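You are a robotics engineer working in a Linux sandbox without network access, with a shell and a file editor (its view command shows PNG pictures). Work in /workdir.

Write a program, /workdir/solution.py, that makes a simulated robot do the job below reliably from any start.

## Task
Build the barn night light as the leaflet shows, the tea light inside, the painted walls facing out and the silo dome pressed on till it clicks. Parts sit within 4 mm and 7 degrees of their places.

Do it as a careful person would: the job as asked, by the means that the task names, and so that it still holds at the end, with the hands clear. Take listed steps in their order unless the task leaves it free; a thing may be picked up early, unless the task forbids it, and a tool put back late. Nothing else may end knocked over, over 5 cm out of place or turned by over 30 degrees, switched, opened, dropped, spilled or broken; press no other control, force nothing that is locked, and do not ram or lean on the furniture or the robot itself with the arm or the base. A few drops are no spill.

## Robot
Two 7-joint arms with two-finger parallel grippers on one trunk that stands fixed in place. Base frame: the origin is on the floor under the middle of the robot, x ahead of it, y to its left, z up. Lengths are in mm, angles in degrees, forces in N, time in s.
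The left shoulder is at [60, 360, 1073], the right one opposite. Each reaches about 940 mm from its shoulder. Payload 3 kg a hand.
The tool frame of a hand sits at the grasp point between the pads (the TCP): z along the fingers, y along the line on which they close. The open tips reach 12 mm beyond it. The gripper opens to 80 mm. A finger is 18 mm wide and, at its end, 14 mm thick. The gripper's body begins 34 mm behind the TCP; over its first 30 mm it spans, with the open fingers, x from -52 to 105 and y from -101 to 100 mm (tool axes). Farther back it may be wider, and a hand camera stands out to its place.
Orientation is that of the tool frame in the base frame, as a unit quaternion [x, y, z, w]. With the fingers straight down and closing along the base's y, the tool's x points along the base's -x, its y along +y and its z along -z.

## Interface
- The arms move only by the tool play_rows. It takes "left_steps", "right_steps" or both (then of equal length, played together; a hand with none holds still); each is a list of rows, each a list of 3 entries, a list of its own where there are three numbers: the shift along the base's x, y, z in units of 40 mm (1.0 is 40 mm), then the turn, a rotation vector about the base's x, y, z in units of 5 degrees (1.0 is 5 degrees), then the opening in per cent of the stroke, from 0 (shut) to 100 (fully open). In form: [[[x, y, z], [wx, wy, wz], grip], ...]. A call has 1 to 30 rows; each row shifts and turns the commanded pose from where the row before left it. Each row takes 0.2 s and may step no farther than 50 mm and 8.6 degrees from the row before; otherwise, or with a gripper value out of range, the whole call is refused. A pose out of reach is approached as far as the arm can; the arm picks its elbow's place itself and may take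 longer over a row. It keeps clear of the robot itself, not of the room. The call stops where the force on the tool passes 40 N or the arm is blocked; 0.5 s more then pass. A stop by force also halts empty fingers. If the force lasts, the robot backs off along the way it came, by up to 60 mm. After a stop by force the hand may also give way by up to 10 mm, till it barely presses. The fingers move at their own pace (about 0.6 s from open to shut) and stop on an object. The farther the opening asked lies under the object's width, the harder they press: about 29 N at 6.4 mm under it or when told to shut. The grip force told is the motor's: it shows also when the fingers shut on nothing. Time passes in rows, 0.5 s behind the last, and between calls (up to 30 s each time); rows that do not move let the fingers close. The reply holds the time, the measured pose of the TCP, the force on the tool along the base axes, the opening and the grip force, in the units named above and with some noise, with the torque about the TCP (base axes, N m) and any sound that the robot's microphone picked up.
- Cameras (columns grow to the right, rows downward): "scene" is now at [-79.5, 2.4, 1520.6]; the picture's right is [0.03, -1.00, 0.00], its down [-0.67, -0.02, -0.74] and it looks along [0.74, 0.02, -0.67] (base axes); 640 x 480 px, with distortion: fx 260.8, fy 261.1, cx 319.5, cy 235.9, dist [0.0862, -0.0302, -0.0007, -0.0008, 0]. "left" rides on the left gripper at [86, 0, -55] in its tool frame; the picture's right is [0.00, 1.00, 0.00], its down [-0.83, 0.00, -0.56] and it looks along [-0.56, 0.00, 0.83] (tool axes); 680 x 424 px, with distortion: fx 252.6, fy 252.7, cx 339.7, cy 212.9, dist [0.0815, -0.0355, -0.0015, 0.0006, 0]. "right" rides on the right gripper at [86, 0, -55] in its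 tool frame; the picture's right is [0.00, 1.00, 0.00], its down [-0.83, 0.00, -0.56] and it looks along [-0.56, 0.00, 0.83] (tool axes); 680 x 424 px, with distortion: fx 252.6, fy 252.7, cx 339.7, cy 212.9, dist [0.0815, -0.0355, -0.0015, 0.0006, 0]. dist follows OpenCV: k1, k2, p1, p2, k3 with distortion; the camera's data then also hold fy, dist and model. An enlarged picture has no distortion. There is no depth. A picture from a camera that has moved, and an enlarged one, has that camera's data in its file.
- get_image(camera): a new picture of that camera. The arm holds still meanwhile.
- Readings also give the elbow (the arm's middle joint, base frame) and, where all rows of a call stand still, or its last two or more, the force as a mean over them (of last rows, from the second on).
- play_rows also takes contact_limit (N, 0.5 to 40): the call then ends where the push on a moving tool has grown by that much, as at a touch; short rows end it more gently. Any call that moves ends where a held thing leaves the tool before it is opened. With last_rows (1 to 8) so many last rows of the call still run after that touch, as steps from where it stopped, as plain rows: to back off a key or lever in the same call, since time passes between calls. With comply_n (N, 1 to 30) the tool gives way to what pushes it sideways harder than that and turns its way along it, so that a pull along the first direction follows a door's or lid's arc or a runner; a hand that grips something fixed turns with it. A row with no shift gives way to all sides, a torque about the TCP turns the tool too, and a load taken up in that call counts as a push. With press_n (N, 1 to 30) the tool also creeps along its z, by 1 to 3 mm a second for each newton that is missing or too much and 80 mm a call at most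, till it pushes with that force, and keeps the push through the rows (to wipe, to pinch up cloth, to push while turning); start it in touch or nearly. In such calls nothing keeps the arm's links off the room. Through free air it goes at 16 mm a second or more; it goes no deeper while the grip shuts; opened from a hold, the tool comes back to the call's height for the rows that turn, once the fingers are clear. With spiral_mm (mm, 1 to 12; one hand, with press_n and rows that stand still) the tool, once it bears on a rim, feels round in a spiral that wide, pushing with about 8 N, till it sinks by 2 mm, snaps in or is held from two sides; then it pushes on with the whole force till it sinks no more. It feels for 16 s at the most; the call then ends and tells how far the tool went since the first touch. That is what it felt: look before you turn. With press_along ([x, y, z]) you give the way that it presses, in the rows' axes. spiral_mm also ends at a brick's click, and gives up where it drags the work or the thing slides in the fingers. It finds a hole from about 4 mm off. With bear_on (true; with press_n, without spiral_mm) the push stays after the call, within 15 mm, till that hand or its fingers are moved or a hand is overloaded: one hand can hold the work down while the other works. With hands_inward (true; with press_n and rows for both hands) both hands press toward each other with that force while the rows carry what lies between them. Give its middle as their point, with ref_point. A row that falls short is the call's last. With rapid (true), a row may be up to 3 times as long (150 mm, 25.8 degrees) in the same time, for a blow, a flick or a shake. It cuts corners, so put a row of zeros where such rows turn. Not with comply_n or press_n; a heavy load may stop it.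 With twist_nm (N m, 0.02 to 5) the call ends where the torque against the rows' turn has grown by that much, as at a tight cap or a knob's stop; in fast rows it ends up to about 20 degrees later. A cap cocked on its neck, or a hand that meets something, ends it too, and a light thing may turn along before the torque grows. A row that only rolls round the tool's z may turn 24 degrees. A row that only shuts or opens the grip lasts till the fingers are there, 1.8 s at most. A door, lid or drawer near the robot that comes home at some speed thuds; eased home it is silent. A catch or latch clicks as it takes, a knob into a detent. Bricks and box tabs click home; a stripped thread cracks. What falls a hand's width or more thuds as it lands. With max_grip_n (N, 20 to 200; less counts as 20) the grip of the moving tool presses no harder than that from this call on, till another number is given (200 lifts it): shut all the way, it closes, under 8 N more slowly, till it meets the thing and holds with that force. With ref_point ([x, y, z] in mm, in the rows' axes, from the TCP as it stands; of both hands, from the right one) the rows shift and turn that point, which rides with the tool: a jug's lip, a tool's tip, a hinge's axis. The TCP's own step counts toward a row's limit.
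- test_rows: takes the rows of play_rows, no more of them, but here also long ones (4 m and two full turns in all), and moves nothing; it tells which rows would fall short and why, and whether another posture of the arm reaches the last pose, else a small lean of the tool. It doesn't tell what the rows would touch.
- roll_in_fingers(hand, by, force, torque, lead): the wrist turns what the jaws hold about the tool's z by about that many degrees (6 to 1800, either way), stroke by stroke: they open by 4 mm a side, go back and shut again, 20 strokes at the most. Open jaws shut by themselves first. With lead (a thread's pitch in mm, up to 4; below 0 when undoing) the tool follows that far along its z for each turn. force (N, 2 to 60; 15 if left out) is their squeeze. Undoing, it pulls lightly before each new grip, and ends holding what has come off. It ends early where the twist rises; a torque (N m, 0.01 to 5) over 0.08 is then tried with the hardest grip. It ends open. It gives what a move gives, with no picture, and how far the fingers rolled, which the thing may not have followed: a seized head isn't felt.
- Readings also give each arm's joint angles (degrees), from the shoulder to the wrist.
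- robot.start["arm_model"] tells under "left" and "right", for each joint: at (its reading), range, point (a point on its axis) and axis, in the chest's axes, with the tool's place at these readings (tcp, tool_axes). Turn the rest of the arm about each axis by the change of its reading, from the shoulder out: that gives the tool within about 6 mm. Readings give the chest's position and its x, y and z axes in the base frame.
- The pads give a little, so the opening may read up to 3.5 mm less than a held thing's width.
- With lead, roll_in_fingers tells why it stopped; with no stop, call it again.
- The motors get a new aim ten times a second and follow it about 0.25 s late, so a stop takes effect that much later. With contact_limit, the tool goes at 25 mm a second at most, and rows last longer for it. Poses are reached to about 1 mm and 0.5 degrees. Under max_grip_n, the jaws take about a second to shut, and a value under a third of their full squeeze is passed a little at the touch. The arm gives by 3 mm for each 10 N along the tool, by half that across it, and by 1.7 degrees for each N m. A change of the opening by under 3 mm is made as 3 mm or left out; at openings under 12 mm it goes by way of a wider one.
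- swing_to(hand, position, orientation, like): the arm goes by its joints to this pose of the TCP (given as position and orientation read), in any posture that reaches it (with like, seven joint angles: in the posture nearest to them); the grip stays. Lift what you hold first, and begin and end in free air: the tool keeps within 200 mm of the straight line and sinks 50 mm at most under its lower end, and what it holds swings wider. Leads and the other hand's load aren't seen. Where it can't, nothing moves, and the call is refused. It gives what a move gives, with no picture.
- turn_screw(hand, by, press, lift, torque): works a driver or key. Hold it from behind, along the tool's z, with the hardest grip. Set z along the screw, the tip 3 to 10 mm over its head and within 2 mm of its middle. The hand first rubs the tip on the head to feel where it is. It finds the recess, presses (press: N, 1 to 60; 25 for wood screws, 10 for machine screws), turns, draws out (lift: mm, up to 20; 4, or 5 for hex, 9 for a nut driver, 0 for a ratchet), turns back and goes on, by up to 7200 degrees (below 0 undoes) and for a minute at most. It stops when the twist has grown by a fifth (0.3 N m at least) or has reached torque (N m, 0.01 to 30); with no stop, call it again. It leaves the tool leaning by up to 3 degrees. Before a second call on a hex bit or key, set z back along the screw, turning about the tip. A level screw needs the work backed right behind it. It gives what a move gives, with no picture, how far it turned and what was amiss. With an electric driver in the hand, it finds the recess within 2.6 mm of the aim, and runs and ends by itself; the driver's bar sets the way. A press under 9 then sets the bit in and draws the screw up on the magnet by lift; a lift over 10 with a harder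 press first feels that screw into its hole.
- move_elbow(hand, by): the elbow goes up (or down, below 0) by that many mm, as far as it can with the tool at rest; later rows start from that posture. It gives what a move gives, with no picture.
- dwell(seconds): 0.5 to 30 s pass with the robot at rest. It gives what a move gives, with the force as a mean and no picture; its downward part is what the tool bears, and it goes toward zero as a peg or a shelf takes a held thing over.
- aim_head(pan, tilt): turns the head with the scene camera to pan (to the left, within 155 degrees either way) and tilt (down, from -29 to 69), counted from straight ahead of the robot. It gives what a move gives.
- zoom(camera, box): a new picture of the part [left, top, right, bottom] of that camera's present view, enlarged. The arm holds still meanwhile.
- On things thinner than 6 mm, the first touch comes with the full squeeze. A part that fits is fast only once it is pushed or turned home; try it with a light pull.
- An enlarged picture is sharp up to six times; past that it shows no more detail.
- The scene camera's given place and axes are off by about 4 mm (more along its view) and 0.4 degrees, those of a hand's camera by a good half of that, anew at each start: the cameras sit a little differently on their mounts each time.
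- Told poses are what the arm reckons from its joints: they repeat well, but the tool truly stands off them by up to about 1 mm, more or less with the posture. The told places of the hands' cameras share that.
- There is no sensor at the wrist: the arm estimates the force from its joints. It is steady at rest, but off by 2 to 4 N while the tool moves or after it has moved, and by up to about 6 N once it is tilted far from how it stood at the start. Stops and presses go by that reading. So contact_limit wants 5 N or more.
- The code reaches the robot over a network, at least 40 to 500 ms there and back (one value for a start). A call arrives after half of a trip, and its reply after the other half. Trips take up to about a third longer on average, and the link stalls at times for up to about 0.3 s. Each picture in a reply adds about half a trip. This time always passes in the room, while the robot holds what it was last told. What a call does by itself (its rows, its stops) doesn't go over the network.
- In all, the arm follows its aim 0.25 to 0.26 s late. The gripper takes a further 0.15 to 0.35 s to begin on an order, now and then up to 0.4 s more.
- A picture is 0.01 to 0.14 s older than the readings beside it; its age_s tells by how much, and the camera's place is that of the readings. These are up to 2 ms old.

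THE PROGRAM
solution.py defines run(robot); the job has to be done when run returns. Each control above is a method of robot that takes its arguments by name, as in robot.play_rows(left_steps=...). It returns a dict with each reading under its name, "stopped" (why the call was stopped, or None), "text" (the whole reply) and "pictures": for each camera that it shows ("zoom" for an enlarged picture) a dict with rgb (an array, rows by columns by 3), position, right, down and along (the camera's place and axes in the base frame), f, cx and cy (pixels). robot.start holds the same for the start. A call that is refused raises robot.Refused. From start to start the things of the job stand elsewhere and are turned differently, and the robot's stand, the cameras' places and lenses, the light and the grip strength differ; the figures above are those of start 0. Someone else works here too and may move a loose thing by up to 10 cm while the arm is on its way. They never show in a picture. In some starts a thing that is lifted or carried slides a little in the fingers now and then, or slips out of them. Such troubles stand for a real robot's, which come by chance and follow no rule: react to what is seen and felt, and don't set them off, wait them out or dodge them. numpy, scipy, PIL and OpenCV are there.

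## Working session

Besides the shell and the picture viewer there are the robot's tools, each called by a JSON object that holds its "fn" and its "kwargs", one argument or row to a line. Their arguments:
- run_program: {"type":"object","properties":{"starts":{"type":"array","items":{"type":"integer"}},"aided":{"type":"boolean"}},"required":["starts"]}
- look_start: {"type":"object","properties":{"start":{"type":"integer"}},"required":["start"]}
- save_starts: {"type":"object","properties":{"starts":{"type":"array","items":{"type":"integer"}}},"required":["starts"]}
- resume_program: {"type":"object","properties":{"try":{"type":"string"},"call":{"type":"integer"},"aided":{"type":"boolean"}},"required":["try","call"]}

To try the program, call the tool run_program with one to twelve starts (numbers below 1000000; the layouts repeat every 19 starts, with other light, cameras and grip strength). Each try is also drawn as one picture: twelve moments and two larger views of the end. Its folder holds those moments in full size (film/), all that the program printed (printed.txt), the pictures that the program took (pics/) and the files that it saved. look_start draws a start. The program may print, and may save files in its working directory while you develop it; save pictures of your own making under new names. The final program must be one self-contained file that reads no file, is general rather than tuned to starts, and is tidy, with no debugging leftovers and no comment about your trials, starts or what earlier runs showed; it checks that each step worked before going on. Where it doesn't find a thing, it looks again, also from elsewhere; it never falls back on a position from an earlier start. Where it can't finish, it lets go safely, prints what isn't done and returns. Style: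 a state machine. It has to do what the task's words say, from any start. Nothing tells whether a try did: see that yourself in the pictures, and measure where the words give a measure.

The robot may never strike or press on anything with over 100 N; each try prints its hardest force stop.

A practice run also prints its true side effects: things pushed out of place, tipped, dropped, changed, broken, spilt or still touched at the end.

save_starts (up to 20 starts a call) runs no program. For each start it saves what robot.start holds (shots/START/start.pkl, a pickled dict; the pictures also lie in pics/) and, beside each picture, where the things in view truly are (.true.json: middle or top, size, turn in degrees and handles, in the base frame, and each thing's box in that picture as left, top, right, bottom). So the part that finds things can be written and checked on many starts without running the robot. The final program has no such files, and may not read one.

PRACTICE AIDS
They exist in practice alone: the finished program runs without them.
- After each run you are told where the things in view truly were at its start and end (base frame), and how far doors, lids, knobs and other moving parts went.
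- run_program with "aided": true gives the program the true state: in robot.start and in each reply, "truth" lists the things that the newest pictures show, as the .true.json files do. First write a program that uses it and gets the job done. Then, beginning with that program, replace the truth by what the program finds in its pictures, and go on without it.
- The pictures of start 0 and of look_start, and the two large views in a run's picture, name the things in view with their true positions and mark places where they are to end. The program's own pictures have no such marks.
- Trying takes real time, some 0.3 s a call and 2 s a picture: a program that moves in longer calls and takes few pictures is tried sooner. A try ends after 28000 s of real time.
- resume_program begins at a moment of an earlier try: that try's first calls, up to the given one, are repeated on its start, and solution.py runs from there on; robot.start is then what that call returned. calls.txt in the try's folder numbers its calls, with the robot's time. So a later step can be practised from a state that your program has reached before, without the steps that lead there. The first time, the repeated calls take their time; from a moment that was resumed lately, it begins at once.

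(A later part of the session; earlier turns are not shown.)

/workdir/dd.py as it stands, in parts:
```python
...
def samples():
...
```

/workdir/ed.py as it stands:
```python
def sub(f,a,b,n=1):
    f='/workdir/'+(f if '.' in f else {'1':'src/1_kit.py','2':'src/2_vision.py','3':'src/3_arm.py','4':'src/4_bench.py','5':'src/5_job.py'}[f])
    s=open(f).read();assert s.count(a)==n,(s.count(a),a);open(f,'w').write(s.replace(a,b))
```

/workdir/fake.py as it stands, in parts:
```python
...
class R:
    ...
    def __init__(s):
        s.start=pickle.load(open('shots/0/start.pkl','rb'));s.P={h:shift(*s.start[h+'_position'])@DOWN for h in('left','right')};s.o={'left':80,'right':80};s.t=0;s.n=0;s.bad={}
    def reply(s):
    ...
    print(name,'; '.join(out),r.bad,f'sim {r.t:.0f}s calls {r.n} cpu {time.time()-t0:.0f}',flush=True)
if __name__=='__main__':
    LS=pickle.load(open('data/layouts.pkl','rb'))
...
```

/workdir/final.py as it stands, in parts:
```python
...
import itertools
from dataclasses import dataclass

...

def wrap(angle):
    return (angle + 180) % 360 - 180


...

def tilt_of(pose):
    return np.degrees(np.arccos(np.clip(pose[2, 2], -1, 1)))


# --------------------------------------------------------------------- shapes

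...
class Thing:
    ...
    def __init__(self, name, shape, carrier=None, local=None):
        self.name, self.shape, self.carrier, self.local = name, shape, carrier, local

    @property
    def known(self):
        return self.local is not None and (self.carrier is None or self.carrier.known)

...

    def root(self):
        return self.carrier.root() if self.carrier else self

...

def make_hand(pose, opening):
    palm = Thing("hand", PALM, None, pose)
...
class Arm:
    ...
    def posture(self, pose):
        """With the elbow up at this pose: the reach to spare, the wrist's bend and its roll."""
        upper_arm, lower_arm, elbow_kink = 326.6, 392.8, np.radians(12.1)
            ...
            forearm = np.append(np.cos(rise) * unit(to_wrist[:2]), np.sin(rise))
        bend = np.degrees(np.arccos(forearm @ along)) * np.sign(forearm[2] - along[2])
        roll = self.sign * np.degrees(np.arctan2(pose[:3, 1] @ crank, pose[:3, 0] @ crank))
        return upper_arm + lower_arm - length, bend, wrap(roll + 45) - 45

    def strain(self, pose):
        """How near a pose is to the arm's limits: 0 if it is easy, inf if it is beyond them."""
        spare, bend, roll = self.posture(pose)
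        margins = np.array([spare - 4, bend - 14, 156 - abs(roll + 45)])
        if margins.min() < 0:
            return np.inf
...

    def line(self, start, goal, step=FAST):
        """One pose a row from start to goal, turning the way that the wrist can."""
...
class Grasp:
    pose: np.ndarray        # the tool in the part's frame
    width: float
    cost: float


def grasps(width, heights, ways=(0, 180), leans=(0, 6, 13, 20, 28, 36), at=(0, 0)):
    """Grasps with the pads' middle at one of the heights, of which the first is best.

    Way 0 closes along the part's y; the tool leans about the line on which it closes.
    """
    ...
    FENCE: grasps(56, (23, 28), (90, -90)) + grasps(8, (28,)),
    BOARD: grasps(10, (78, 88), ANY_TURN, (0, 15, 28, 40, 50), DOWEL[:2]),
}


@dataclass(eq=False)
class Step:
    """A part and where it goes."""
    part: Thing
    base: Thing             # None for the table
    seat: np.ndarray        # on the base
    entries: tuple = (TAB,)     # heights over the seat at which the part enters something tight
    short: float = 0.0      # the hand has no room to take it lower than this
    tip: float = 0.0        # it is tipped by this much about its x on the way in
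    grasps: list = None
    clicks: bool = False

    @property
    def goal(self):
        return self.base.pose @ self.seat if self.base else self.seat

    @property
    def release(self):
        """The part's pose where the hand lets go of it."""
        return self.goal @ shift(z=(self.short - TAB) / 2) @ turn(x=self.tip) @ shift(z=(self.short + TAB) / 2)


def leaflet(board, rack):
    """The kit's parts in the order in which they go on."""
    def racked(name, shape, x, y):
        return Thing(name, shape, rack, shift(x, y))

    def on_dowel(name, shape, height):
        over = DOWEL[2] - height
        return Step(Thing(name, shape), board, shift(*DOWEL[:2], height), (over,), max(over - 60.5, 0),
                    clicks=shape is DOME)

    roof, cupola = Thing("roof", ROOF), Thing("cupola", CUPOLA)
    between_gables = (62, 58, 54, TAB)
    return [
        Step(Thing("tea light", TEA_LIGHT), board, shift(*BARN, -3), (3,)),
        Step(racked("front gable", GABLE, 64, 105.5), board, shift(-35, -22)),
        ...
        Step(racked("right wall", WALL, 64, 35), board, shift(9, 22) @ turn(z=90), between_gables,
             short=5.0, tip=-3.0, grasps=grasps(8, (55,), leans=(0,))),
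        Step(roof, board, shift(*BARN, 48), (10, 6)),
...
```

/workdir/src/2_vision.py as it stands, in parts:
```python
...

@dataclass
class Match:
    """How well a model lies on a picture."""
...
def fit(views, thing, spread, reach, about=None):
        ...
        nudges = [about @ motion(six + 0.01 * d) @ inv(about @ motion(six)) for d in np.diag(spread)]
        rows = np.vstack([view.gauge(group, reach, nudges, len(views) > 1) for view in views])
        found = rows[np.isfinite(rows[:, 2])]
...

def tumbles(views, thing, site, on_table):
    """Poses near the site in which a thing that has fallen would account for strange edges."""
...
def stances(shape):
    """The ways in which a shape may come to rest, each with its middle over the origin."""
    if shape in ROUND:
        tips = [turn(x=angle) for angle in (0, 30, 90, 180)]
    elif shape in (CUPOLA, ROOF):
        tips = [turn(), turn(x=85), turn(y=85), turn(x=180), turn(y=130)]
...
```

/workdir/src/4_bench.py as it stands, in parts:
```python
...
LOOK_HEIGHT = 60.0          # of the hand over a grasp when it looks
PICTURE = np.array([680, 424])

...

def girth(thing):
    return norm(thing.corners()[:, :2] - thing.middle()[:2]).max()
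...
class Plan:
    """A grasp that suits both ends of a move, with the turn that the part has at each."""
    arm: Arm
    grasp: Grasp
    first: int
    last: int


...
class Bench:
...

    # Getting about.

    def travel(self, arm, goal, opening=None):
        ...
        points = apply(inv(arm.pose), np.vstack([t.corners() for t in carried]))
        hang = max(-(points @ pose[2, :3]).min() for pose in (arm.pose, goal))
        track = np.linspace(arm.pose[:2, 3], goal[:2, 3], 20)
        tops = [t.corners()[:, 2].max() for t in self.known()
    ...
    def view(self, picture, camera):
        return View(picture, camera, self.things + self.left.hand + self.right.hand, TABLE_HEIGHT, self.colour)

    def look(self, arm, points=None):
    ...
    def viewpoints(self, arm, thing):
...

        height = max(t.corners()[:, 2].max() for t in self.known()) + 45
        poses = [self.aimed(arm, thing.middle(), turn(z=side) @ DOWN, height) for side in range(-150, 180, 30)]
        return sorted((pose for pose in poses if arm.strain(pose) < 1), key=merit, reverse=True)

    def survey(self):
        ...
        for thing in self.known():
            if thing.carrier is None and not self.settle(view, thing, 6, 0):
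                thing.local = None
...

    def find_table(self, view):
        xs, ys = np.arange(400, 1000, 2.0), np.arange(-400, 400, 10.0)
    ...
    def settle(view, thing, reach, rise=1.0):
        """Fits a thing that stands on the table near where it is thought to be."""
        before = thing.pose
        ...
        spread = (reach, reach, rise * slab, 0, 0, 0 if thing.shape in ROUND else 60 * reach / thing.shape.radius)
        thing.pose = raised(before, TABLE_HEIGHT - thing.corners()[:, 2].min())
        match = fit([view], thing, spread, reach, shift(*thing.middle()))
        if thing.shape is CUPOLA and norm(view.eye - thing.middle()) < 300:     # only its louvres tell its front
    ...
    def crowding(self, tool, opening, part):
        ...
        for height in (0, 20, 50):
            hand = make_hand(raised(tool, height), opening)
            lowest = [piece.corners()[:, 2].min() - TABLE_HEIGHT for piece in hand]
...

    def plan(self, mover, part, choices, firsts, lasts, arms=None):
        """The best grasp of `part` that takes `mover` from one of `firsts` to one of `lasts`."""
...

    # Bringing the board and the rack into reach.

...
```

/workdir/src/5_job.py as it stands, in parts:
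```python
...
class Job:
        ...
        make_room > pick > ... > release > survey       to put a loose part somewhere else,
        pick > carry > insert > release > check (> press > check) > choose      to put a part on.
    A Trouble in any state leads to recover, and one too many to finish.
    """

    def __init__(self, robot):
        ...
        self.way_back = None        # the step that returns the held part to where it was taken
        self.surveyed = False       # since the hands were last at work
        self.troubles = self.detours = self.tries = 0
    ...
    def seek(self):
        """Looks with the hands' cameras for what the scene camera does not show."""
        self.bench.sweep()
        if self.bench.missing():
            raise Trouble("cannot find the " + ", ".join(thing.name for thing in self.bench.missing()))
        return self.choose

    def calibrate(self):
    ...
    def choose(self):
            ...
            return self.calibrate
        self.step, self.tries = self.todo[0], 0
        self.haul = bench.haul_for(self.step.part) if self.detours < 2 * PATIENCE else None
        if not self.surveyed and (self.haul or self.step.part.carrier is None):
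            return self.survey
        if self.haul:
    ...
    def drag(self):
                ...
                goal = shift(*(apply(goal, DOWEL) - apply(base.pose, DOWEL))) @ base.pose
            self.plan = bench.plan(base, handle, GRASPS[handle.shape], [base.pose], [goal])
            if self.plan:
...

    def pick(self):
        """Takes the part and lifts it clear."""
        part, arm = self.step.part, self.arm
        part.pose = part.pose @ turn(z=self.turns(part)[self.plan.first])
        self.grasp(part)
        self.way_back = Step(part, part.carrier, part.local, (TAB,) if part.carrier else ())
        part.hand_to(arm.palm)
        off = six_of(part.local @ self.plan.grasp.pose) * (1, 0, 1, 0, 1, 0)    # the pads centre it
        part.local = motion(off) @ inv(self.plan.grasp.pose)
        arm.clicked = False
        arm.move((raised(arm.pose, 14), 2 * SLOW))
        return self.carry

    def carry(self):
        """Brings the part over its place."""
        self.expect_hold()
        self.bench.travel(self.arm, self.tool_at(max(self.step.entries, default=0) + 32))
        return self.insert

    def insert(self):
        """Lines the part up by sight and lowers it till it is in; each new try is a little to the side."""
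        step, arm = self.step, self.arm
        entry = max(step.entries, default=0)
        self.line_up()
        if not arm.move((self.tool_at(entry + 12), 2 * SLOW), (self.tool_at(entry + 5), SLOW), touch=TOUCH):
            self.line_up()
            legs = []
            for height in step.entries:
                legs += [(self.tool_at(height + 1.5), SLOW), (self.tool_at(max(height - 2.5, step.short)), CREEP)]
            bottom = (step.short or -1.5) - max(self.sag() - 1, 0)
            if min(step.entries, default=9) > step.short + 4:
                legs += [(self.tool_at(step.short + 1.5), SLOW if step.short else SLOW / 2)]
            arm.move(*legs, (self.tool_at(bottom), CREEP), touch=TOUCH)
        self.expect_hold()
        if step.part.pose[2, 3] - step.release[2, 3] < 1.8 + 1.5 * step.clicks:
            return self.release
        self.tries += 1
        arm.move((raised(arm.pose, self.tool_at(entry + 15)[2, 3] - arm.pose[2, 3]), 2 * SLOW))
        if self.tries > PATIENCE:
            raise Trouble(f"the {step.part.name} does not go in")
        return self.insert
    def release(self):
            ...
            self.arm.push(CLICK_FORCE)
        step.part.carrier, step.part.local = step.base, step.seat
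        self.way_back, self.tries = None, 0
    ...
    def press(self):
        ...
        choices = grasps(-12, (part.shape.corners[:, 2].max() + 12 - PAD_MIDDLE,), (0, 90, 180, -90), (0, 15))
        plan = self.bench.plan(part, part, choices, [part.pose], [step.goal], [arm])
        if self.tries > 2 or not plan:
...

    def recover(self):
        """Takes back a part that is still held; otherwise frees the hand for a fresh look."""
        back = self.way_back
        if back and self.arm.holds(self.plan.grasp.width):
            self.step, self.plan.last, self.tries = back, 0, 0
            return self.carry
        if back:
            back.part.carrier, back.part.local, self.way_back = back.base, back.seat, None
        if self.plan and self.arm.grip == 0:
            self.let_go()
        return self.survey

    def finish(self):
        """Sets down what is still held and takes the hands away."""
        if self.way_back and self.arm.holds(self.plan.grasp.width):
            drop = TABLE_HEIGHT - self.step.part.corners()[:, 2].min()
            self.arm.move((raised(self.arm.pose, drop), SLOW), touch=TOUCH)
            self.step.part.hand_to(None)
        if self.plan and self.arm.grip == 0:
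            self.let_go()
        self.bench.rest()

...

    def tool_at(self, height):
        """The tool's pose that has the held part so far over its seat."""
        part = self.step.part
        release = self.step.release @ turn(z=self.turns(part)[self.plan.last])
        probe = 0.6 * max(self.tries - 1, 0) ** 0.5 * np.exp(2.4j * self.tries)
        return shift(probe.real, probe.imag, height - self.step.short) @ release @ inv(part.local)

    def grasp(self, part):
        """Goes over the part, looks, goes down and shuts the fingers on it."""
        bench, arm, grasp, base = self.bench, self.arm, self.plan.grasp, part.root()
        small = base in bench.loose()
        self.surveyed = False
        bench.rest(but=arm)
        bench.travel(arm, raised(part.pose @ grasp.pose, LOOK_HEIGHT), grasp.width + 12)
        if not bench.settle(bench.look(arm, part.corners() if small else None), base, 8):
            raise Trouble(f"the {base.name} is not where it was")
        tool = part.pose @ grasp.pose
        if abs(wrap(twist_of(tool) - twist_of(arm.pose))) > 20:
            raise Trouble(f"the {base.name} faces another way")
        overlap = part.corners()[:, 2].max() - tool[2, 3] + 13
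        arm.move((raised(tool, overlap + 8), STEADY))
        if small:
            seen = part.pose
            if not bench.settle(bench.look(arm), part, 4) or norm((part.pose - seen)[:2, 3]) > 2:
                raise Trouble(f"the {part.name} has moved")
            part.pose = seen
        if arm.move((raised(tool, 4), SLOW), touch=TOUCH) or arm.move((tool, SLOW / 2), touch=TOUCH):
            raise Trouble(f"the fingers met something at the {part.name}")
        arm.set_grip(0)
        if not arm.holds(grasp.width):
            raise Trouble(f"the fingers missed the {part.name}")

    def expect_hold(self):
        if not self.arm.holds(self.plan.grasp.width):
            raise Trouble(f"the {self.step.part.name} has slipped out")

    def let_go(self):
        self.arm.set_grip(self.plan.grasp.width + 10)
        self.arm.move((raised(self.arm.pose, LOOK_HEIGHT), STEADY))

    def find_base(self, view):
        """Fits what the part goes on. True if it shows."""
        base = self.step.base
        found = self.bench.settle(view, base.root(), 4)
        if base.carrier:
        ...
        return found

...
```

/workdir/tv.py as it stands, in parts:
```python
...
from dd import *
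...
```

View /workdir/m.png

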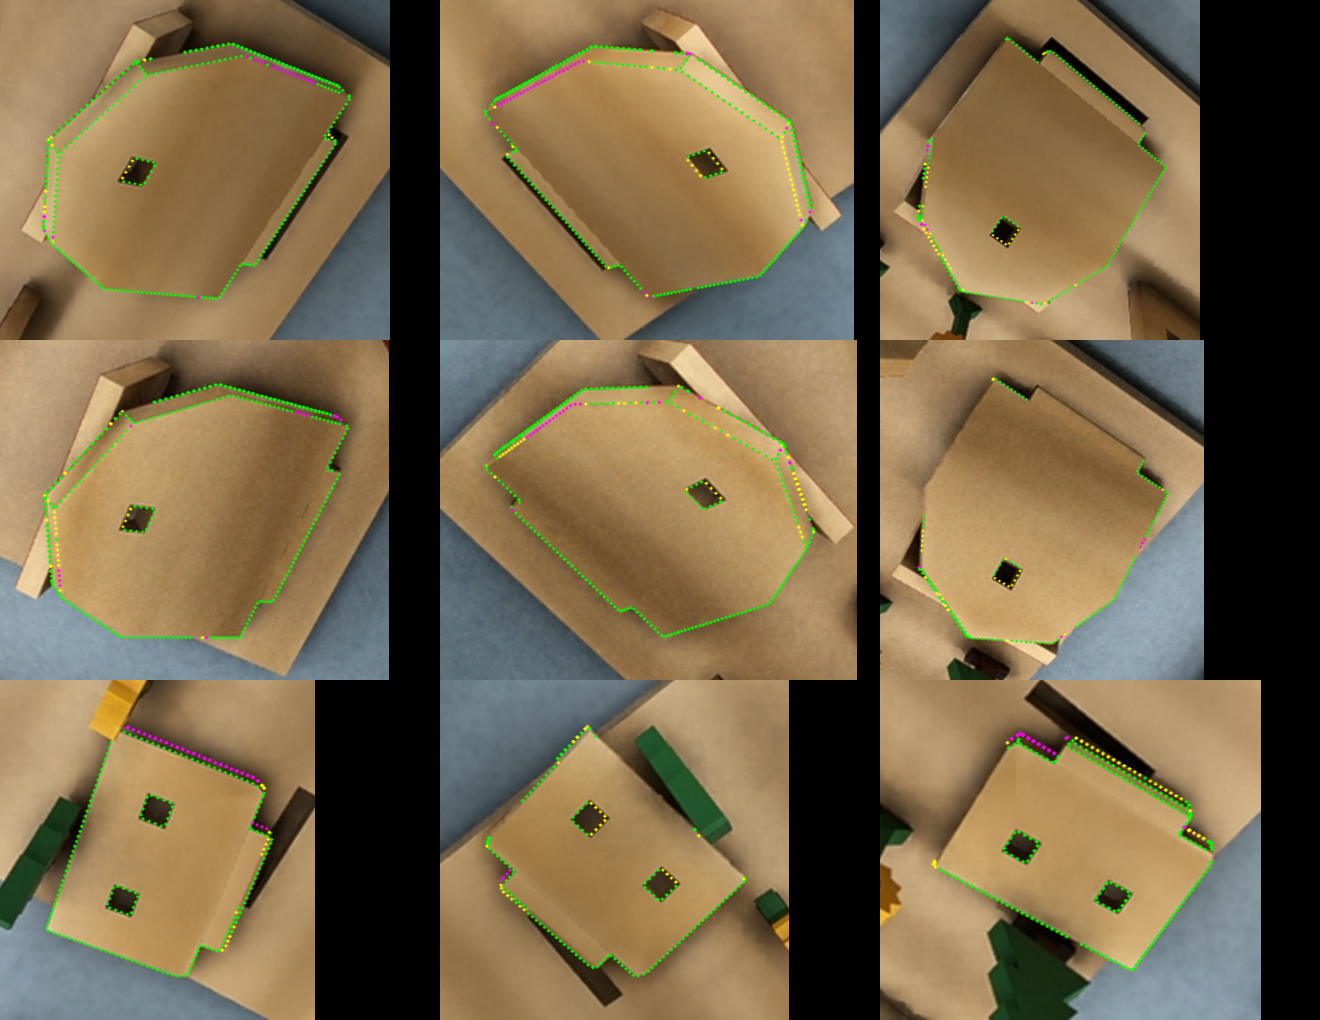

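```bash
cd /workdir; cp -r src src_v3; export OMP_NUM_THREADS=1; python - <<'E'
from ed import sub
# ---- kit
sub('1','''        self.name, self.shape, self.carrier, self.local = name, shape, carrier, local

''','''        self.name, self.shape, self.carrier, self.local = name, shape, carrier, local
        self.astray = False         # it may lie any way up and on anything
        self.last_pose = shift(700, 0, 0)

''')
sub('1','''    def root(self):''','''    def lose(self):
        if self.known:
            self.last_pose = self.pose
        self.carrier = self.local = None

    def root(self):''')
# ---- vision
sub('2','view.gauge(group, reach, nudges, len(views) > 1)','view.gauge(group, reach, nudges, thing.astray)')
sub('2','''def tumbles(''','''def best_fit(views, thing, poses):
    """Fits the thing freely from each of the poses and keeps the best. Of equals, the nearest to the first wins."""
    best, best_score = None, 20
    for thing.pose in poses:
        match = fit(views, thing, (4, 4, 5, 10, 10, 8), 6, shift(*thing.middle()))
        score = (match.share - 0.4) * match.count * (1 - norm(six_of(inv(poses[0]) @ thing.pose)[3:]) / 1800)
        if score > best_score and match.good():
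            best, best_score = thing.pose, score
    thing.pose = poses[0] if best is None else best
    return best is not None


def tumbles(''')
sub('2','''    if shape in ROUND:
        tips = [turn(x=angle) for angle in (0, 30, 90, 180)]
''','''    if shape in (WHITE_RING, RED_RING):
        tips = [turn(x=angle) for angle in (0, 30, 60, 90)]
    elif shape in ROUND:
        tips = [turn(x=angle) for angle in (0, 30, 90, 135, 180)]
''')
# ---- arm
sub('3','''def make_hand(''','''def backed(tool, by):
    """The tool drawn back as steeply as its pads can slide along what is between them."""
    return shift(*by * unit(UP - tool[2, 1] * tool[:3, 1])) @ tool


def make_hand(''')
sub('3','''the reach to spare, the wrist's bend and its roll."""''','''the reach to spare, the wrist's bend and roll, the forearm's swivel."""''')
sub('3','''        bend = np.degrees(np.arccos(forearm @ along)) * np.sign(forearm[2] - along[2])
''','''        bent, down = (unit(way - (way @ forearm) * forearm) for way in (along, -UP))
''')
sub('3','''        return upper_arm + lower_arm - length, bend, wrap(roll + 45) - 45
''','''        return upper_arm + lower_arm - length, angle(forearm, along), wrap(roll + 45) - 45, angle(bent, down)
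''')
sub('3','''        spare, bend, roll = self.posture(pose)
        margins = np.array([spare - 4, bend - 14, 156 - abs(roll + 45)])
''','''        spare, bend, roll, swivel = self.posture(pose)
        margins = np.array([spare - 4, bend - 14, 156 - abs(roll + 45), 130 - swivel])
''')
sub('1','''def wrap(angle):
    return (angle + 180) % 360 - 180
''','''def wrap(degrees):
    return (degrees + 180) % 360 - 180


def angle(a, b):
    return np.degrees(np.arccos(np.clip(a @ b, -1, 1)))
''')
sub('1','''def tilt_of(pose):
    return np.degrees(np.arccos(np.clip(pose[2, 2], -1, 1)))


''','')
s=open('src/2_vision.py').read().replace('turn(x=angle) for angle in','turn(x=tip) for tip in');open('src/2_vision.py','w').write(s)
sub('3','''    width: float
    cost: float

''','''    width: float
    cost: float

    @property
    def opening(self):
        return min(self.width + 12, 80)

''')
sub('3','''DOWEL[:2]),
}

''','''DOWEL[:2]),
}


def pinches(across, *spots):
    """Poses of the tool all round the line that runs this way through each of the spots (x, z) and its mirror."""
    return [shift(x, 0, z) @ across @ grasp.pose for x, z in sorted(set(mirrored(*spots)))
            for grasp in grasps(0, (0,), leans=range(0, 181, 15))]


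WIDTH, THICKNESS, HEIGHT = turn(z=90), turn(), turn(x=90)
PINCHES = {     # ways to take up a part that has fallen, and to hold it between two handovers
    GABLE: pinches(WIDTH, (0, -10.5), (0, 89)) + pinches(THICKNESS, (0, 80), (35, 13), (35, 48), (0, 5)),
    WALL: (pinches(WIDTH, (0, -10.5)) + pinches(HEIGHT, (0, 22.5), (14, 22.5), (35, 27))
           + pinches(THICKNESS, (0, 45), (30, 10), (31, 46), (0, 2))),
    HEART: pinches(WIDTH, (0, 23), (0, 0)) + pinches(HEIGHT, (0, 10)) + pinches(THICKNESS, (0, 22), (0, -3)),
    SUNFLOWER: pinches(WIDTH, (0, 42), (0, 0)) + pinches(HEIGHT, (0, 24)) + pinches(THICKNESS, (0, 44), (0, -1)),
    PINE: pinches(WIDTH, (0, 1), (0, 14), (0, 34), (0, 53)) + pinches(THICKNESS, (0, 62), (6, 22), (0, -1)),
    FENCE: (pinches(WIDTH, (0, 3), (0, 23), (0, -10.5)) + pinches(HEIGHT, (7.5, 14))
            + pinches(THICKNESS, (0, 28), (21, 24), (19, 3), (0, -1))),
    CUPOLA: pinches(WIDTH, (0, 9), (0, 26)) + pinches(THICKNESS, (0, 9), (0, 26)) + pinches(HEIGHT, (0, 14)),
    ROOF: pinches(WIDTH, (0, 61)),
    **{shape: [pose for way in range(0, 180, 15) for pose in pinches(turn(z=way), (0, height))]
       for shape, height in zip(ROUND, (8, 10, 10, 5))},
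}


def pinch(shape, pose):
    """The grasp that shutting the fingers at this pose gives. It costs the more, the less the pads get hold of."""
    pad = apply(pose, grid(range(-8, 9), [0], range(-5, 12)))[abs(grid(range(-8, 9), range(-5, 12))).sum(1) < 18]
    eyes = [apply(pose, (0, side * 1e4, 0)) for side in (-1, 1)]
    depths, _, normals = map(np.array, zip(*[shape.cast(eye, unit(pad - eye)) for eye in eyes]))
    nearest = depths.min(1)
    held = (depths < nearest[:, None] + 2).all(0)
    if held.sum() < 12:
        return Grasp(pose, 0, np.inf)
    slope = 1 - abs(normals[:, held].mean(1) @ pose[:3, 1]).mean() / norm(normals[:, held].mean(1)).mean()
    return Grasp(pose @ shift(y=(nearest[0] - nearest[1]) / 2), 2e4 - nearest.sum(), 80 / held.sum() + 30 * slope)

''')
# ---- bench
sub('4','''    """A grasp that suits both ends of a move, with the turn that the part has at each."""
    arm: Arm
    grasp: Grasp
    first: int
    last: int
''','''    """A grasp that suits both ends of a move."""
    arm: Arm
    grasp: Grasp
    cost: float
    first: int = 0          # how far a round part counts as turned where it is taken,
    last: int = 0           # and how far it is turned in its place
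    then: "Plan" = None     # how the other hand takes the part over

    @property
    def hold(self):
        return turn(z=self.first) @ self.grasp.pose
''')
sub('4','''def girth(thing):''','''def cheapest(plans, count=None):
    return sorted((plan for plan in plans if plan and plan.cost < np.inf), key=lambda plan: plan.cost)[:count]


def girth(thing):''')
sub('4','''for pose in (arm.pose, goal))
        track''','''for pose in [arm.pose] + arm.line(arm.pose, goal))
        track''')
sub('4','''        return View(picture, camera, self.things + self.left.hand + self.right.hand, TABLE_HEIGHT, self.colour)
''','''        hands = [piece for arm in self.arms for piece in make_hand(arm.pose, arm.opening)]
        return View(picture, camera, self.things + hands, TABLE_HEIGHT, self.colour)
''')
sub('4','''        height = max(t.corners()[:, 2].max() for t in self.known()) + 45
        poses = [self.aimed(arm, thing.middle(), turn(z=side) @ DOWN, height) for side in range(-150, 180, 30)]
''','''        poses = [self.aimed(arm, thing.middle(), turn(z=side) @ DOWN, self.top() + 45) for side in range(-150, 180, 30)]
''')
sub('4','''    # Getting about.
''','''    def top(self):
        return max([thing.corners()[:, 2].max() for thing in self.known()] + [TABLE_HEIGHT + 120])

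    # Getting about.
''')
s=open('src/4_bench.py').read()
a=s.index('            if thing.carrier is None and not self.settle(view, thing, 6, 0):');b=s.index('    def find_table')
s=s[:a]+'''            if not (thing.carrier or thing.astray or self.settle(view, thing, 6, 0)):
                thing.lose()
        for thing in self.missing():
            if not thing.astray:
                self.search(view, thing)

    def sweep(self, thing):
        """Looks for the thing with the hands' cameras, from where it last was outward. True if it is found."""
        last = apply(thing.last_pose, thing.shape.middle)[:2]
        for site in [last] + sorted(grid((620, 800), range(-500, 600, 200)), key=lambda site: norm(site - last)):
            if self.locate(thing, site) and (norm(thing.middle()[:2] - site) < 50
                                             or self.locate(thing, thing.middle()[:2])):
                return True
        return False

    def locate(self, thing, site):
        """Looks at the site from three sides for the thing, however it lies."""
        arm, site, views = self.left if site[1] > -60 else self.right, np.append(site, TABLE_HEIGHT + 15), []
        self.rest(but=arm)
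        for side in (50, -60, -140):
            pose = self.aimed(arm, site, turn(z=side * arm.sign) @ turn(y=12) @ DOWN, 990)
            if arm.strain(pose) < 1:
                self.travel(arm, pose, 80)
                views.append(self.look(arm, site + max(85, thing.shape.radius) * grid((-1, 1), (-1, 1), [0])))
        thing.local = None
        if thing.shape in (BOARD, RACK):
            views[0].balance()
            self.search(views[0], thing)
            return thing.known
        for other in self.known():
            if other.carrier is self.rack:      # a knock may have left it leaning in its slot
                refine(views, other, (0, 0.3, 0, 5, 0, 0), 8, 0.6)
            elif other.shape in (BOARD, RACK):
                refine(views, other, (2, 2, 0, 0, 0, 0.5), 3, 0.6)
        thing.astray = True
        likely = [thing.last_pose] + [pose for step in self.steps if step.part is thing for pose in step.haunts]
        if best_fit(views, thing, likely + tumbles(views, thing, site, self.on_table)[:20]):
            thing.pose = levelled(thing)
            if all(gap(thing, other) > -4 for other in self.known() if not other.rides_on(thing)):
                return True
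        thing.local = None
        return False

'''+s[b:]
open('src/4_bench.py','w').write(s)
sub('4','''        """Fits a thing that stands on the table near where it is thought to be."""''','''        """Fits a thing that rests near where it is thought to be."""''')
sub('4','''        thing.pose = raised(before, TABLE_HEIGHT - thing.corners()[:, 2].min())
''','''        if not thing.astray:
            thing.pose = raised(before, TABLE_HEIGHT - thing.corners()[:, 2].min())
''')
sub('4','''@dataclass
class Plan:''','''def levelled(thing):
    """The thing's pose without the slight tilt that a fit leaves in what rests flat."""
    upright = max(np.vstack([thing.pose[:3, :3].T, -thing.pose[:3, :3].T]), key=lambda axis: axis[2])
    tilt = np.degrees(np.cross(upright, UP)) * (angle(upright, UP) < 2.5)
    return shift(*thing.middle()) @ turn(*tilt) @ shift(*-thing.middle()) @ thing.pose


@dataclass
class Plan:''')
sub('4','hand = make_hand(raised(tool, height), opening)','hand = make_hand(backed(tool, height), opening)')
s=open('src/4_bench.py').read()
a=s.index('    def plan(self, mover');b=s.index('    # Bringing the board')
s=s[:a]+'''    def plan(self, mover, part, choices, start, goal, turns=(0,), arms=None):
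        """The best grasp of `part` that takes `mover` from start to goal, either of them with any of the turns."""
        rest, hold = mover.local, inv(mover.pose) @ part.pose

        def in_reach(arm, grasp, pose):
            tools = [pose @ turn(z=by) @ hold @ grasp.pose for by in turns]
            return sorted((cost, by) for cost, by in zip(map(arm.effort, tools), turns) if cost < np.inf)

        def clearest(grasp, pose, ranked, bound):
            best = None
            for cost, by in ranked:
                if cost < bound - 0.3:
                    mover.pose = pose @ turn(z=by)
                    cost += self.crowding(part.pose @ grasp.pose, grasp.opening, part)
                    if cost < bound:
                        bound, best = cost, by
            return bound, best

        options = [(arm, grasp, in_reach(arm, grasp, start), in_reach(arm, grasp, goal))
                   for arm in arms or self.arms for grasp in choices]
        options = sorted((o for o in options if o[2] and o[3]), key=lambda o: o[1].cost + o[2][0][0] + o[3][0][0])
        best, bound = None, 1e3
        for arm, grasp, starts, ends in options:
            start_cost, first = clearest(grasp, start, starts, bound - grasp.cost - ends[0][0])
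            end_cost, last = clearest(grasp, goal, ends, bound - grasp.cost - start_cost)
            if first is not None and last is not None:
                bound = grasp.cost + start_cost + end_cost
                best = Plan(arm, grasp, bound, first, last)
        mover.local = rest
        return best

    # Turning a fallen part upright, by passing it from hand to hand.

    @staticmethod
    def slips_on(part, grasp, way):
        """Whether the hand can come from this way, in the part's frame, and shut with only its pads touching."""
        alone = Thing(part.name, part.shape, None, np.eye(4))
        stages = [(0, grasp.width + 3), (12, grasp.opening - 3), (30, grasp.opening - 3)]
        return grasp.cost < np.inf and all(
            gap(piece, alone, 4) > (3 if piece.shape is PALM else 0.3)
            for back, opening in stages for piece in make_hand(shift(*back * way) @ grasp.pose, opening))

    def pickups(self, part):
        """The pinches that take up the part as it lies, with the fingertips just clear of what it lies on."""
        for pose in PINCHES[part.shape]:
            tool = part.pose @ pose
            lean = norm(lean_of(tool))
            if lean > 62 or abs(tool[2, 1]) > 0.6:
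                continue
            fingers = make_hand(tool, pinch(part.shape, pose).opening)[1:]
            room = min([finger.corners()[:, 2].min() - TABLE_HEIGHT for finger in fingers]
                       + [gap(finger, slab) for finger in fingers for slab in (self.board, self.rack)])
            grasp = pinch(part.shape, inv(part.pose) @ backed(tool, max(1.6 - room, 0)))
            tool = part.pose @ grasp.pose
            way = (inv(part.pose) @ backed(tool, 1) - grasp.pose)[:3, 3]
            if self.slips_on(part, grasp, way) and self.slips_on(part, grasp, -grasp.pose[:3, 2]):
                cost = grasp.cost + lean / 30 + self.crowding(tool, grasp.opening, part)
                yield from (Plan(arm, grasp, cost + arm.effort(tool)) for arm in self.arms)

    def meeting(self, giver, taker):
        """How awkward a handover is, and the part's pose for it, with the hands pointing down and inward."""
        left, right = [plan.hold[:3, 2] for plan in (giver, taker)][::giver.arm.sign]
        if giver.arm is taker.arm or angle(left, right) < 85:
            return np.inf, None
        frame = shift(*(giver.hold + taker.hold)[:3, 3] / 2)
        across, up = unit(right - left), unit(1e-4 * giver.hold[:3, 0] - left - right)
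        frame[:3, :3] = np.column_stack([np.cross(across, up), across, up])
        poses = [shift(*MEETING) @ turn(y=pitch) @ inv(frame) for pitch in (0, -25)]
        cost, k = min((sum(plan.arm.strain(pose @ plan.hold) for plan in (giver, taker)), k) for k, pose in enumerate(poses))
        for backs in (0, 0), (0, 30), (30, 0):
            if cost < np.inf:
                hands = [make_hand(plan.hold @ shift(z=-back), plan.grasp.opening) for plan, back in zip((giver, taker), backs)]
                room = min(gap(a, b) for a, b in itertools.product(*hands))
                cost += (15 - room) ** 2 / 80 if room > 4 else np.inf
        return cost + 3 + angle(left, right) / 90, poses[k]

    def handovers(self, givers, takers):
        """Those of the givers that can pass the part on, each with the best of the takers to follow it."""
        takers = cheapest(takers)
        for giver in givers:
            best, bound = None, np.inf
            for taker in takers:
                cost = taker.cost + self.meeting(giver, taker)[0] if taker.cost + 5 < bound else np.inf
                if cost < bound:
                    best, bound = taker, cost
            yield Plan(giver.arm, giver.grasp, giver.cost + bound, then=best)

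    def relay(self, step, starts):
        """The best of the plans that lead from one of the starts, over one or two handovers, to the step's place."""
        part = step.part
        ends = [replace(plan, first=by) for arm in self.arms
                for plan in cheapest((self.plan(part, part, [grasp], step.release, step.release, step.turns, [arm])
                                      for grasp in step.choices), 8) for by in step.turns[::2]]
        holds = [pinch(part.shape, pose) for pose in PINCHES[part.shape][::2]]
        middles = [Plan(arm, grasp, 2 * grasp.cost) for grasp in holds
                   if grasp.cost < 1.5 and self.slips_on(part, grasp, -grasp.pose[:3, 2]) for arm in self.arms]
        plans = cheapest(self.handovers(cheapest(starts, 14), ends + list(self.handovers(middles, ends))))
        return plans[0] if plans else None

'''+s[b:]
open('src/4_bench.py','w').write(s)
sub('1','from dataclasses import dataclass','from dataclasses import dataclass, replace')
sub('4','''PICTURE = np''','''MEETING = (700, 0, 1085)    # where the hands pass a part
PICTURE = np''')
sub('3','''    def line(self, start''','''    def effort(self, tool):
        """The strain of working at this pose and of coming to it from above."""
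        above = raised(tool, 1000 - tool[2, 3]) if tool[2, 3] < 900 else tool
        return max(self.strain(tool), self.strain(above) / 2) + abs(self.posture(tool)[2]) / 150

    def line(self, start''')
sub('3','''    clicks: bool = False

''','''    clicks: bool = False

    def __post_init__(self):
        self.origin = Thing("origin", self.part.shape, self.part.carrier, self.part.local)
        self.choices = self.choices or GRASPS[self.part.shape]
        self.turns = ANY_TURN if self.part.shape in ROUND else (0,)

    @property
    def haunts(self):
        """The snug places into which the part may drop."""
        return [self.origin.pose] * 1 if False else []

''')
sub('3','''        return [self.origin.pose] * 1 if False else []
''','''        return [place.pose for place in (self.origin, Thing("seat", self.part.shape, self.base, self.seat)) if place.known]
''')
sub('3','    grasps: list = None','    choices: list = None    # of grasps')
sub('3','grasps=grasps(8, (55,)','choices=grasps(8, (55,)')
E
grep -n "tilt_of" src/*.py *.py | grep -v "^final\|^solution"
```

```text
t2.py:11:    m=v.fit(W[n],(5,5,1,.1,.1,3),6);print(k,m,W[n].pose[:3,3],'%.2f %.2f'%(yaw_of(W[n].pose),tilt_of(W[n].pose)),'%.2fs'%(time.time()-t0))
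tl.py:16:    near=[k for k,P in enumerate(C) if q and norm(apply(P,part.shape.middle)-q['centre'])<12 and abs(tilt_of(P)-q['tilt'])<20][:2]
tl.py:17:    return i,part.local,f"{i} {part.name.split()[-1]} k{k} sh{m.share:.2f}/{m.count} err {e:.1f} tilt {tilt_of(part.local):.0f}/{q['tilt'] if q else '?'} near{near} t {t1-t0:.0f}+{time.time()-t1:.0f}",(q is None or e<2 and abs(tilt_of(part.local)-q['tilt'])<3) and m.share>.5
```

```bash
cd /workdir; export OMP_NUM_THREADS=1; python - <<'E'
from ed import sub
sub('5','''        pick > carry > insert > release > check (> press > check) > choose      to put a part on.
    A Trouble in any state leads to recover, and one too many to finish.
''','''        pick > carry > insert > release > check (> press > check) > choose      to put a part on.
    A Trouble in any state leads to recover, and one too many to finish. A part that has fallen
    is found by seek, and turned upright by hand_over between pick and carry.
''')
sub('5','''        self.surveyed = False       # since''','''        self.touched = None         # the part that the fingers are at work on
        self.surveyed = False       # since''')
sub('5','''        """Looks with the hands' cameras for what the scene camera does not show."""
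        self.bench.sweep()
        if self.bench.missing():
            raise Trouble("cannot find the " + ", ".join(thing.name for thing in self.bench.missing()))
        return self.choose
''','''        """Looks with the hands' cameras for what has fallen or does not show to the scene camera."""
        for thing in self.bench.missing():
            if not self.bench.sweep(thing):
                self.troubles += 2
                raise Trouble(f"cannot find the {thing.name}")
        step = self.todo[0]
        if step is self.step and self.tries < 3 and step.nearly_done():
            step.part.hand_to(step.base)
            step.part.astray = False
            return self.check
        return self.choose
''')
sub('5','''        self.haul = bench.haul_for(self.step.part) if self.detours < 2 * PATIENCE else None
        if not self.surveyed and (self.haul or self.step.part.carrier is None):
''','''        part = self.step.part
        self.haul = None if part.astray or self.detours >= 2 * PATIENCE else bench.haul_for(part)
        if not self.surveyed and (self.haul or part.carrier is None):
''')
sub('5','[base.pose], [goal])','base.pose, goal)')
s=open('src/5_job.py').read()
a=s.index('    def pick(self)');b=s.index('    def carry(self)')
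s=s[:a]+'''    def pick(self):
        """Takes the part and lifts it clear."""
        part = self.step.part
        part.pose = part.pose @ turn(z=self.plan.first)
        self.grasp(part)
        self.way_back = Step(part, part.carrier, part.local, (TAB,) if part.carrier else ())
        self.take_up(part)
        self.arm.move((backed(self.arm.pose, 14), 2 * SLOW))
        return self.hand_over if self.plan.then else self.carry

    def hand_over(self):
        """Holds the part out; the other hand measures it from three sides and takes it."""
        bench, part, giver, taker = self.bench, self.step.part, self.plan, self.plan.then
        self.expect_hold()
        bench.travel(giver.arm, bench.meeting(giver, taker)[1] @ giver.hold)
        meant, views = part.pose, []
        for roll in (-70, 70, 0):
            pose = meant @ taker.hold @ shift(z=-STAND_OFF) @ turn(z=roll)
            if taker.arm.strain(pose) < np.inf:
                taker.arm.move((pose, FAST), opening=taker.grasp.opening)
                views.append(bench.look(taker.arm, part.middle() + (part.shape.radius + 20) * np.vstack([np.eye(3), -np.eye(3)])))
        slid = [raised(giver.arm.pose @ turn(y=by) @ part.local, -sag) for by in (0, -20, 20, -45, 45) for sag in (0, 8, 16)]
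        if not best_fit(views, part, slid):
            raise Trouble(f"the {part.name} does not show in the hand")
        off = six_of(inv(meant @ taker.hold) @ part.pose @ taker.hold)
        if norm(off[:3]) > 4 or norm(off[3:]) > 5:
            self.tries += 1
            held = Plan(giver.arm, replace(giver.grasp, pose=inv(part.local)), 0)
            self.plan = bench.relay(self.step, [held]) or held
            if not self.plan.then or self.tries > PATIENCE:
                raise Trouble(f"the {part.name} has slid too far")
            bench.rest(but=giver.arm)
            return self.hand_over
        part.pose = part.pose @ turn(z=taker.first)
        tool = part.pose @ taker.grasp.pose
        taker.arm.move((tool @ shift(z=-55), STEADY))
        if not taker.arm.move((tool, SLOW), touch=TOUCH):
            taker.arm.set_grip(0)
        self.plan, leaver = (taker, giver) if taker.arm.holds(taker.grasp.width) else (giver, taker)
        self.take_up(part)
        leaver.arm.set_grip(leaver.grasp.opening)
        leaver.arm.move((leaver.arm.pose @ shift(z=-STAND_OFF), STEADY))
        bench.rest(but=self.arm)
        if leaver is taker:
            raise Trouble(f"the {taker.arm.side} hand missed the {part.name}")
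        self.tries = 0
        return self.hand_over if self.plan.then else self.carry

'''+s[b:]
a=s.index('    def recover(self)');b=s.index('    def tool_at(self')
s=s[:a]+'''    def recover(self):
        """Takes back a part that is still held; otherwise frees the hand for a fresh look."""
        if self.holding() and not self.step.part.astray:
            self.step, self.plan.last, self.tries = self.way_back, 0, 0
            return self.carry
        self.free_hand()
        return self.survey

    def finish(self):
        """Sets down what is still held and takes the hands away."""
        self.free_hand()
        self.bench.rest()

    # What the states share.

    def plan_for(self, step):
        bench, part = self.bench, step.part
        plan = bench.plan(part, part, step.choices, part.pose, step.release, step.turns)
        return plan or (bench.relay(step, bench.pickups(part)) if part.astray else None)

'''+s[b:]
a=s.index('    def grasp(self, part)');b=s.index('    def find_base(self')
s=s[:a]+'''    def grasp(self, part):
        """Goes over the part, looks, goes down and shuts the fingers on it."""
        bench, arm, grasp, base = self.bench, self.arm, self.plan.grasp, part.root()
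        small = base in bench.loose()
        self.surveyed, self.touched = False, part if part.astray else None
        bench.rest(but=arm)
        bench.travel(arm, backed(part.pose @ grasp.pose, LOOK_HEIGHT), grasp.opening)
        if not bench.settle(bench.look(arm, part.corners() if small else None), base, 8):
            raise Trouble(f"the {base.name} is not where it was")
        tool = part.pose @ grasp.pose
        if abs(wrap(twist_of(tool) - twist_of(arm.pose))) > 20:
            raise Trouble(f"the {base.name} faces another way")
        overlap = part.corners()[:, 2].max() - tool[2, 3] + 13
        arm.move((backed(tool, overlap + 8), STEADY))
        if small:
            seen = part.pose
            if not bench.settle(bench.look(arm), part, 4) or norm(apply(part.pose - seen, part.shape.middle)) > 2:
                raise Trouble(f"the {part.name} has moved")
            part.pose = seen
        self.touched = None if part is bench.board else part
        if arm.move((backed(tool, 4), SLOW), touch=TOUCH) or arm.move((tool, SLOW / 2), touch=TOUCH):
            if norm((arm.pose - tool)[:3, 3]) > 2:
                raise Trouble(f"the fingers met something at the {part.name}")
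            arm.move((backed(arm.pose, 1.5), SLOW))
        arm.set_grip(0)
        if not arm.holds(grasp.width):
            raise Trouble(f"the fingers missed the {part.name}")

    def take_up(self, part):
        """Notes that the hand has the part, centred by its pads."""
        part.hand_to(self.arm.palm)
        off = six_of(part.local @ self.plan.grasp.pose) * (1, 0, 1, 0, 1, 0)
        part.local, self.arm.clicked = motion(off) @ inv(self.plan.grasp.pose), False

    def holding(self):
        return self.way_back is not None and self.arm.holds(self.plan.grasp.width)

    def expect_hold(self):
        if not self.holding():
            raise Trouble(f"the {self.step.part.name} has slipped out")

    def let_go(self):
        self.arm.set_grip(self.plan.grasp.width + 10)
        self.arm.move((backed(self.arm.pose, LOOK_HEIGHT), STEADY))

    def free_hand(self):
        """Sets down what is held where it was taken, lets go, and no longer trusts that part's pose."""
        if self.holding():
            self.bench.rest(but=self.arm)
            over = shift(*self.way_back.goal[:2, 3], self.bench.top() + 110) @ DOWN
            self.bench.travel(self.arm, over)
            self.arm.move((raised(over, TABLE_HEIGHT + 14 - over[2, 3]), SLOW), touch=TOUCH)
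        if self.touched:
            self.touched.lose()
            self.touched.astray = True
        self.touched = self.way_back = None
        if self.plan and self.arm.grip == 0:
            self.let_go()

'''+s[b:]
open('src/5_job.py','w').write(s)
sub('5','turn(z=self.turns(part)[self.plan.last])','turn(z=self.plan.last)')
sub('5','''        part = self.step.part
        release = self.step.release @''','''        release = self.step.release @''')
sub('5','@ release @ inv(part.local)','@ release @ inv(self.step.part.local)')
sub('5','[part.pose], [step.goal], [arm])','part.pose, step.goal, arms=[arm])')
sub('5','step.part.carrier, step.part.local = step.base, step.seat','step.part.carrier, step.part.local, step.part.astray = step.base, step.seat, False')
sub('5','''        self.step, self.tries = self.todo[0], 0
''','''        self.step, self.tries, self.touched = self.todo[0], 0, None
''')
sub('5','''            step.part.astray = False
            return self.check''','''            step.part.astray, self.touched = False, step.part
            return self.check''')
sub('5','self.arm.set_grip(self.plan.grasp.width + 10)','self.arm.set_grip(min(self.plan.grasp.width + 10, 80))')
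sub('3','''

def leaflet(''','''
    def nearly_done(self):
        """Whether the part is in its place but for a press."""
        off = inv(self.goal) @ self.part.pose
        askew = angle(off[:3, 2], UP) if self.part.shape in ROUND else norm(six_of(off)[3:])
        return norm(off[:2, 3]) < 2.5 and off[2, 3] < 8 and askew < 7


def leaflet(''')
E
./build.sh; python fake.py 0 10 4
cat > tl.py <<'E'
# test locate on the drop samples
from dd import *
import multiprocessing as mp,time
cv2.setNumThreads(1)
S=samples()
class RB:
    start=pickle.load(open('shots/0/start.pkl','rb'))
def bench(i):
    s=S[i];V,part=views(s);q=truth(s,V,part);b=Bench(RB());b.front_edge=[0,545]
    for t,u in zip(b.things,V[0].things):
        t.local=u.local;t.carrier=u.carrier and b.things[V[0].things.index(u.carrier)]
    part=b.things[V[0].things.index(part)]
    for v in V: v.things=b.things+v.things[-6:]
    step=[x for x in b.steps if x.part is part][0]
    part.last_pose=shift(*s['site'][:2],850)@turn(z=yaw_of(b.rack.pose))
    return b,V,part,q,step
def one(i):
    b,V,part,q,step=bench(i);t0=time.time();it=iter(V*3)
    b.rest=b.travel=lambda *a,**k:None;b.look=lambda *a:next(it)
    ok=b.locate(part,S[i]['site'][:2]);t1=time.time()
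    if not ok: return i,None,f"{i} {part.name} not found",False
    P=part.pose;m=fit(V,part,(.01,)*6,1);part.pose=P
    e=norm(part.middle()-q['centre']) if q else np.nan;tilt=angle(P[:3,2],UP)
    return i,P,f"{i} {part.name} sh{m.share:.2f}/{m.count} err {e:.1f} tilt {tilt:.0f}/{q['tilt'] if q else '?'} d{norm((part.middle()-S[i]['site'])[:2]):.0f} low {part.corners()[:,2].min():.1f} t{t1-t0:.0f}",(q is not None and e<2.3 and abs(tilt-q['tilt'])<3) and m.share>.65,[t.local for t in b.things]
if __name__=='__main__':
    I=[int(a) for a in sys.argv[1:] if a.isdigit()] or range(len(S))
    with mp.Pool(2) as P: R=P.map(one,I,1)
    for r in R:
        if not r[3] or 'v' in sys.argv: print(r[2])
    print(sum(r[3] for r in R),'of',len(R));pickle.dump(R,open('data/tl.pkl' if len(I)<50 else 'data/tl_all.pkl','wb'))
E
time python tl.py
```

```text
1852 final.py
2 left pine not found
6 lower white ring sh0.98/373 err nan tilt 0/? d10 low 741.1 t3
7 red ring sh0.81/441 err nan tilt 90/? d48 low 741.2 t3
8 back gable not found
9 right wall not found
10 heart not found
18 red ring sh0.97/341 err nan tilt 0/? d4 low 740.9 t3
19 upper white ring sh0.91/428 err nan tilt 0/? d118 low 740.9 t3
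20 dome sh0.94/345 err nan tilt 163/? d11 low 739.4 t3
23 heart not found
24 left sunflower not found
25 right pine not found
26 left fence not found
30 lower white ring sh0.95/367 err nan tilt 0/? d7 low 740.1 t3
31 red ring sh0.95/338 err nan tilt 0/? d15 low 739.9 t3
32 upper white ring sh0.94/428 err 128.0 tilt 0/0 d126 low 740.7 t3
33 dome sh0.57/244 err nan tilt 10/? d82 low 747.7 t3
34 front gable not found
35 left wall not found
38 right pine not found
39 left fence not found
41 roof not found
45 heart not found
46 right sunflower not found
51 lower white ring sh0.88/450 err nan tilt 0/? d16 low 763.3 t4
52 red ring sh0.95/352 err nan tilt 0/? d43 low 740.9 t3
53 upper white ring sh0.89/438 err 121.0 tilt 0/0 d122 low 740.7 t3
54 dome sh1.00/240 err nan tilt 0/? d11 low 741.6 t3
56 right wall not found
59 left pine not found
64 lower white ring sh0.97/374 err nan tilt 0/? d5 low 740.7 t4
65 red ring sh0.92/431 err nan tilt 90/? d64 low 740.8 t4
66 upper white ring sh0.91/442 err 166.3 tilt 90/180 d151 low 740.9 t4
67 dome sh0.98/322 err nan tilt 163/? d28 low 740.2 t3
68 front gable not found
69 left wall not found
71 left sunflower not found
78 red ring sh0.96/339 err nan tilt 0/? d5 low 740.5 t4
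79 upper white ring sh0.90/463 err nan tilt 90/? d75 low 740.5 t4
80 dome sh1.00/240 err nan tilt 0/? d27 low 741.6 t3
82 left wall not found
90 lower white ring sh0.90/447 err nan tilt 0/? d15 low 762.3 t4
91 red ring sh0.97/337 err nan tilt 0/? d25 low 740.9 t3
93 dome sh1.00/240 err nan tilt 0/? d19 low 741.3 t3
50 of 94Traceback (most recent call last):
  File "/workdir/fake.py", line 57, in <module>
    for k in ks: go(k,LS[k],'v' in sys.argv)
                 ~~^^^^^^^^^^^^^^^^^^^^^^^^^
  File "/workdir/fake.py", line 52, in go
    t0=time.time();j.run();print=builtins.print
                   ~~~~~^^
  File "final.py", line 1513, in run
    state = state()
  File "final.py", line 1530, in survey
    self.bench.survey()
    ~~~~~~~~~~~~~~~~~^^
  File "/workdir/fake.py", line 39, in survey
    def survey(*a): b.rest();b.front_edge=L['edge'];b.overview=V()
                    ~~~~~~^^
  File "final.py", line 1076, in rest
    self.travel(arm, arm.rest)
    ~~~~~~~~~~~^^^^^^^^^^^^^^^
  File "final.py", line 1067, in travel
    arm.move((over, FAST), opening=opening)
    ~~~~~~~~^^^^^^^^^^^^^^^^^^^^^^^^^^^^^^^
  File "final.py", line 762, in move
    reply = self.robot.play_rows(**{f"{self.side}_steps": rows[first:first + 30]}, **limit)
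  File "/workdir/fake.py", line 28, in play_rows
    sp,be,ro=arm.posture(P);nm=s.job.step.part.name if s.job.step else ''
    ^^^^^^^^
ValueError: too many values to unpack (expected 3)

real	4m22.560s
user	8m26.147s
sys	0m3.309s
```

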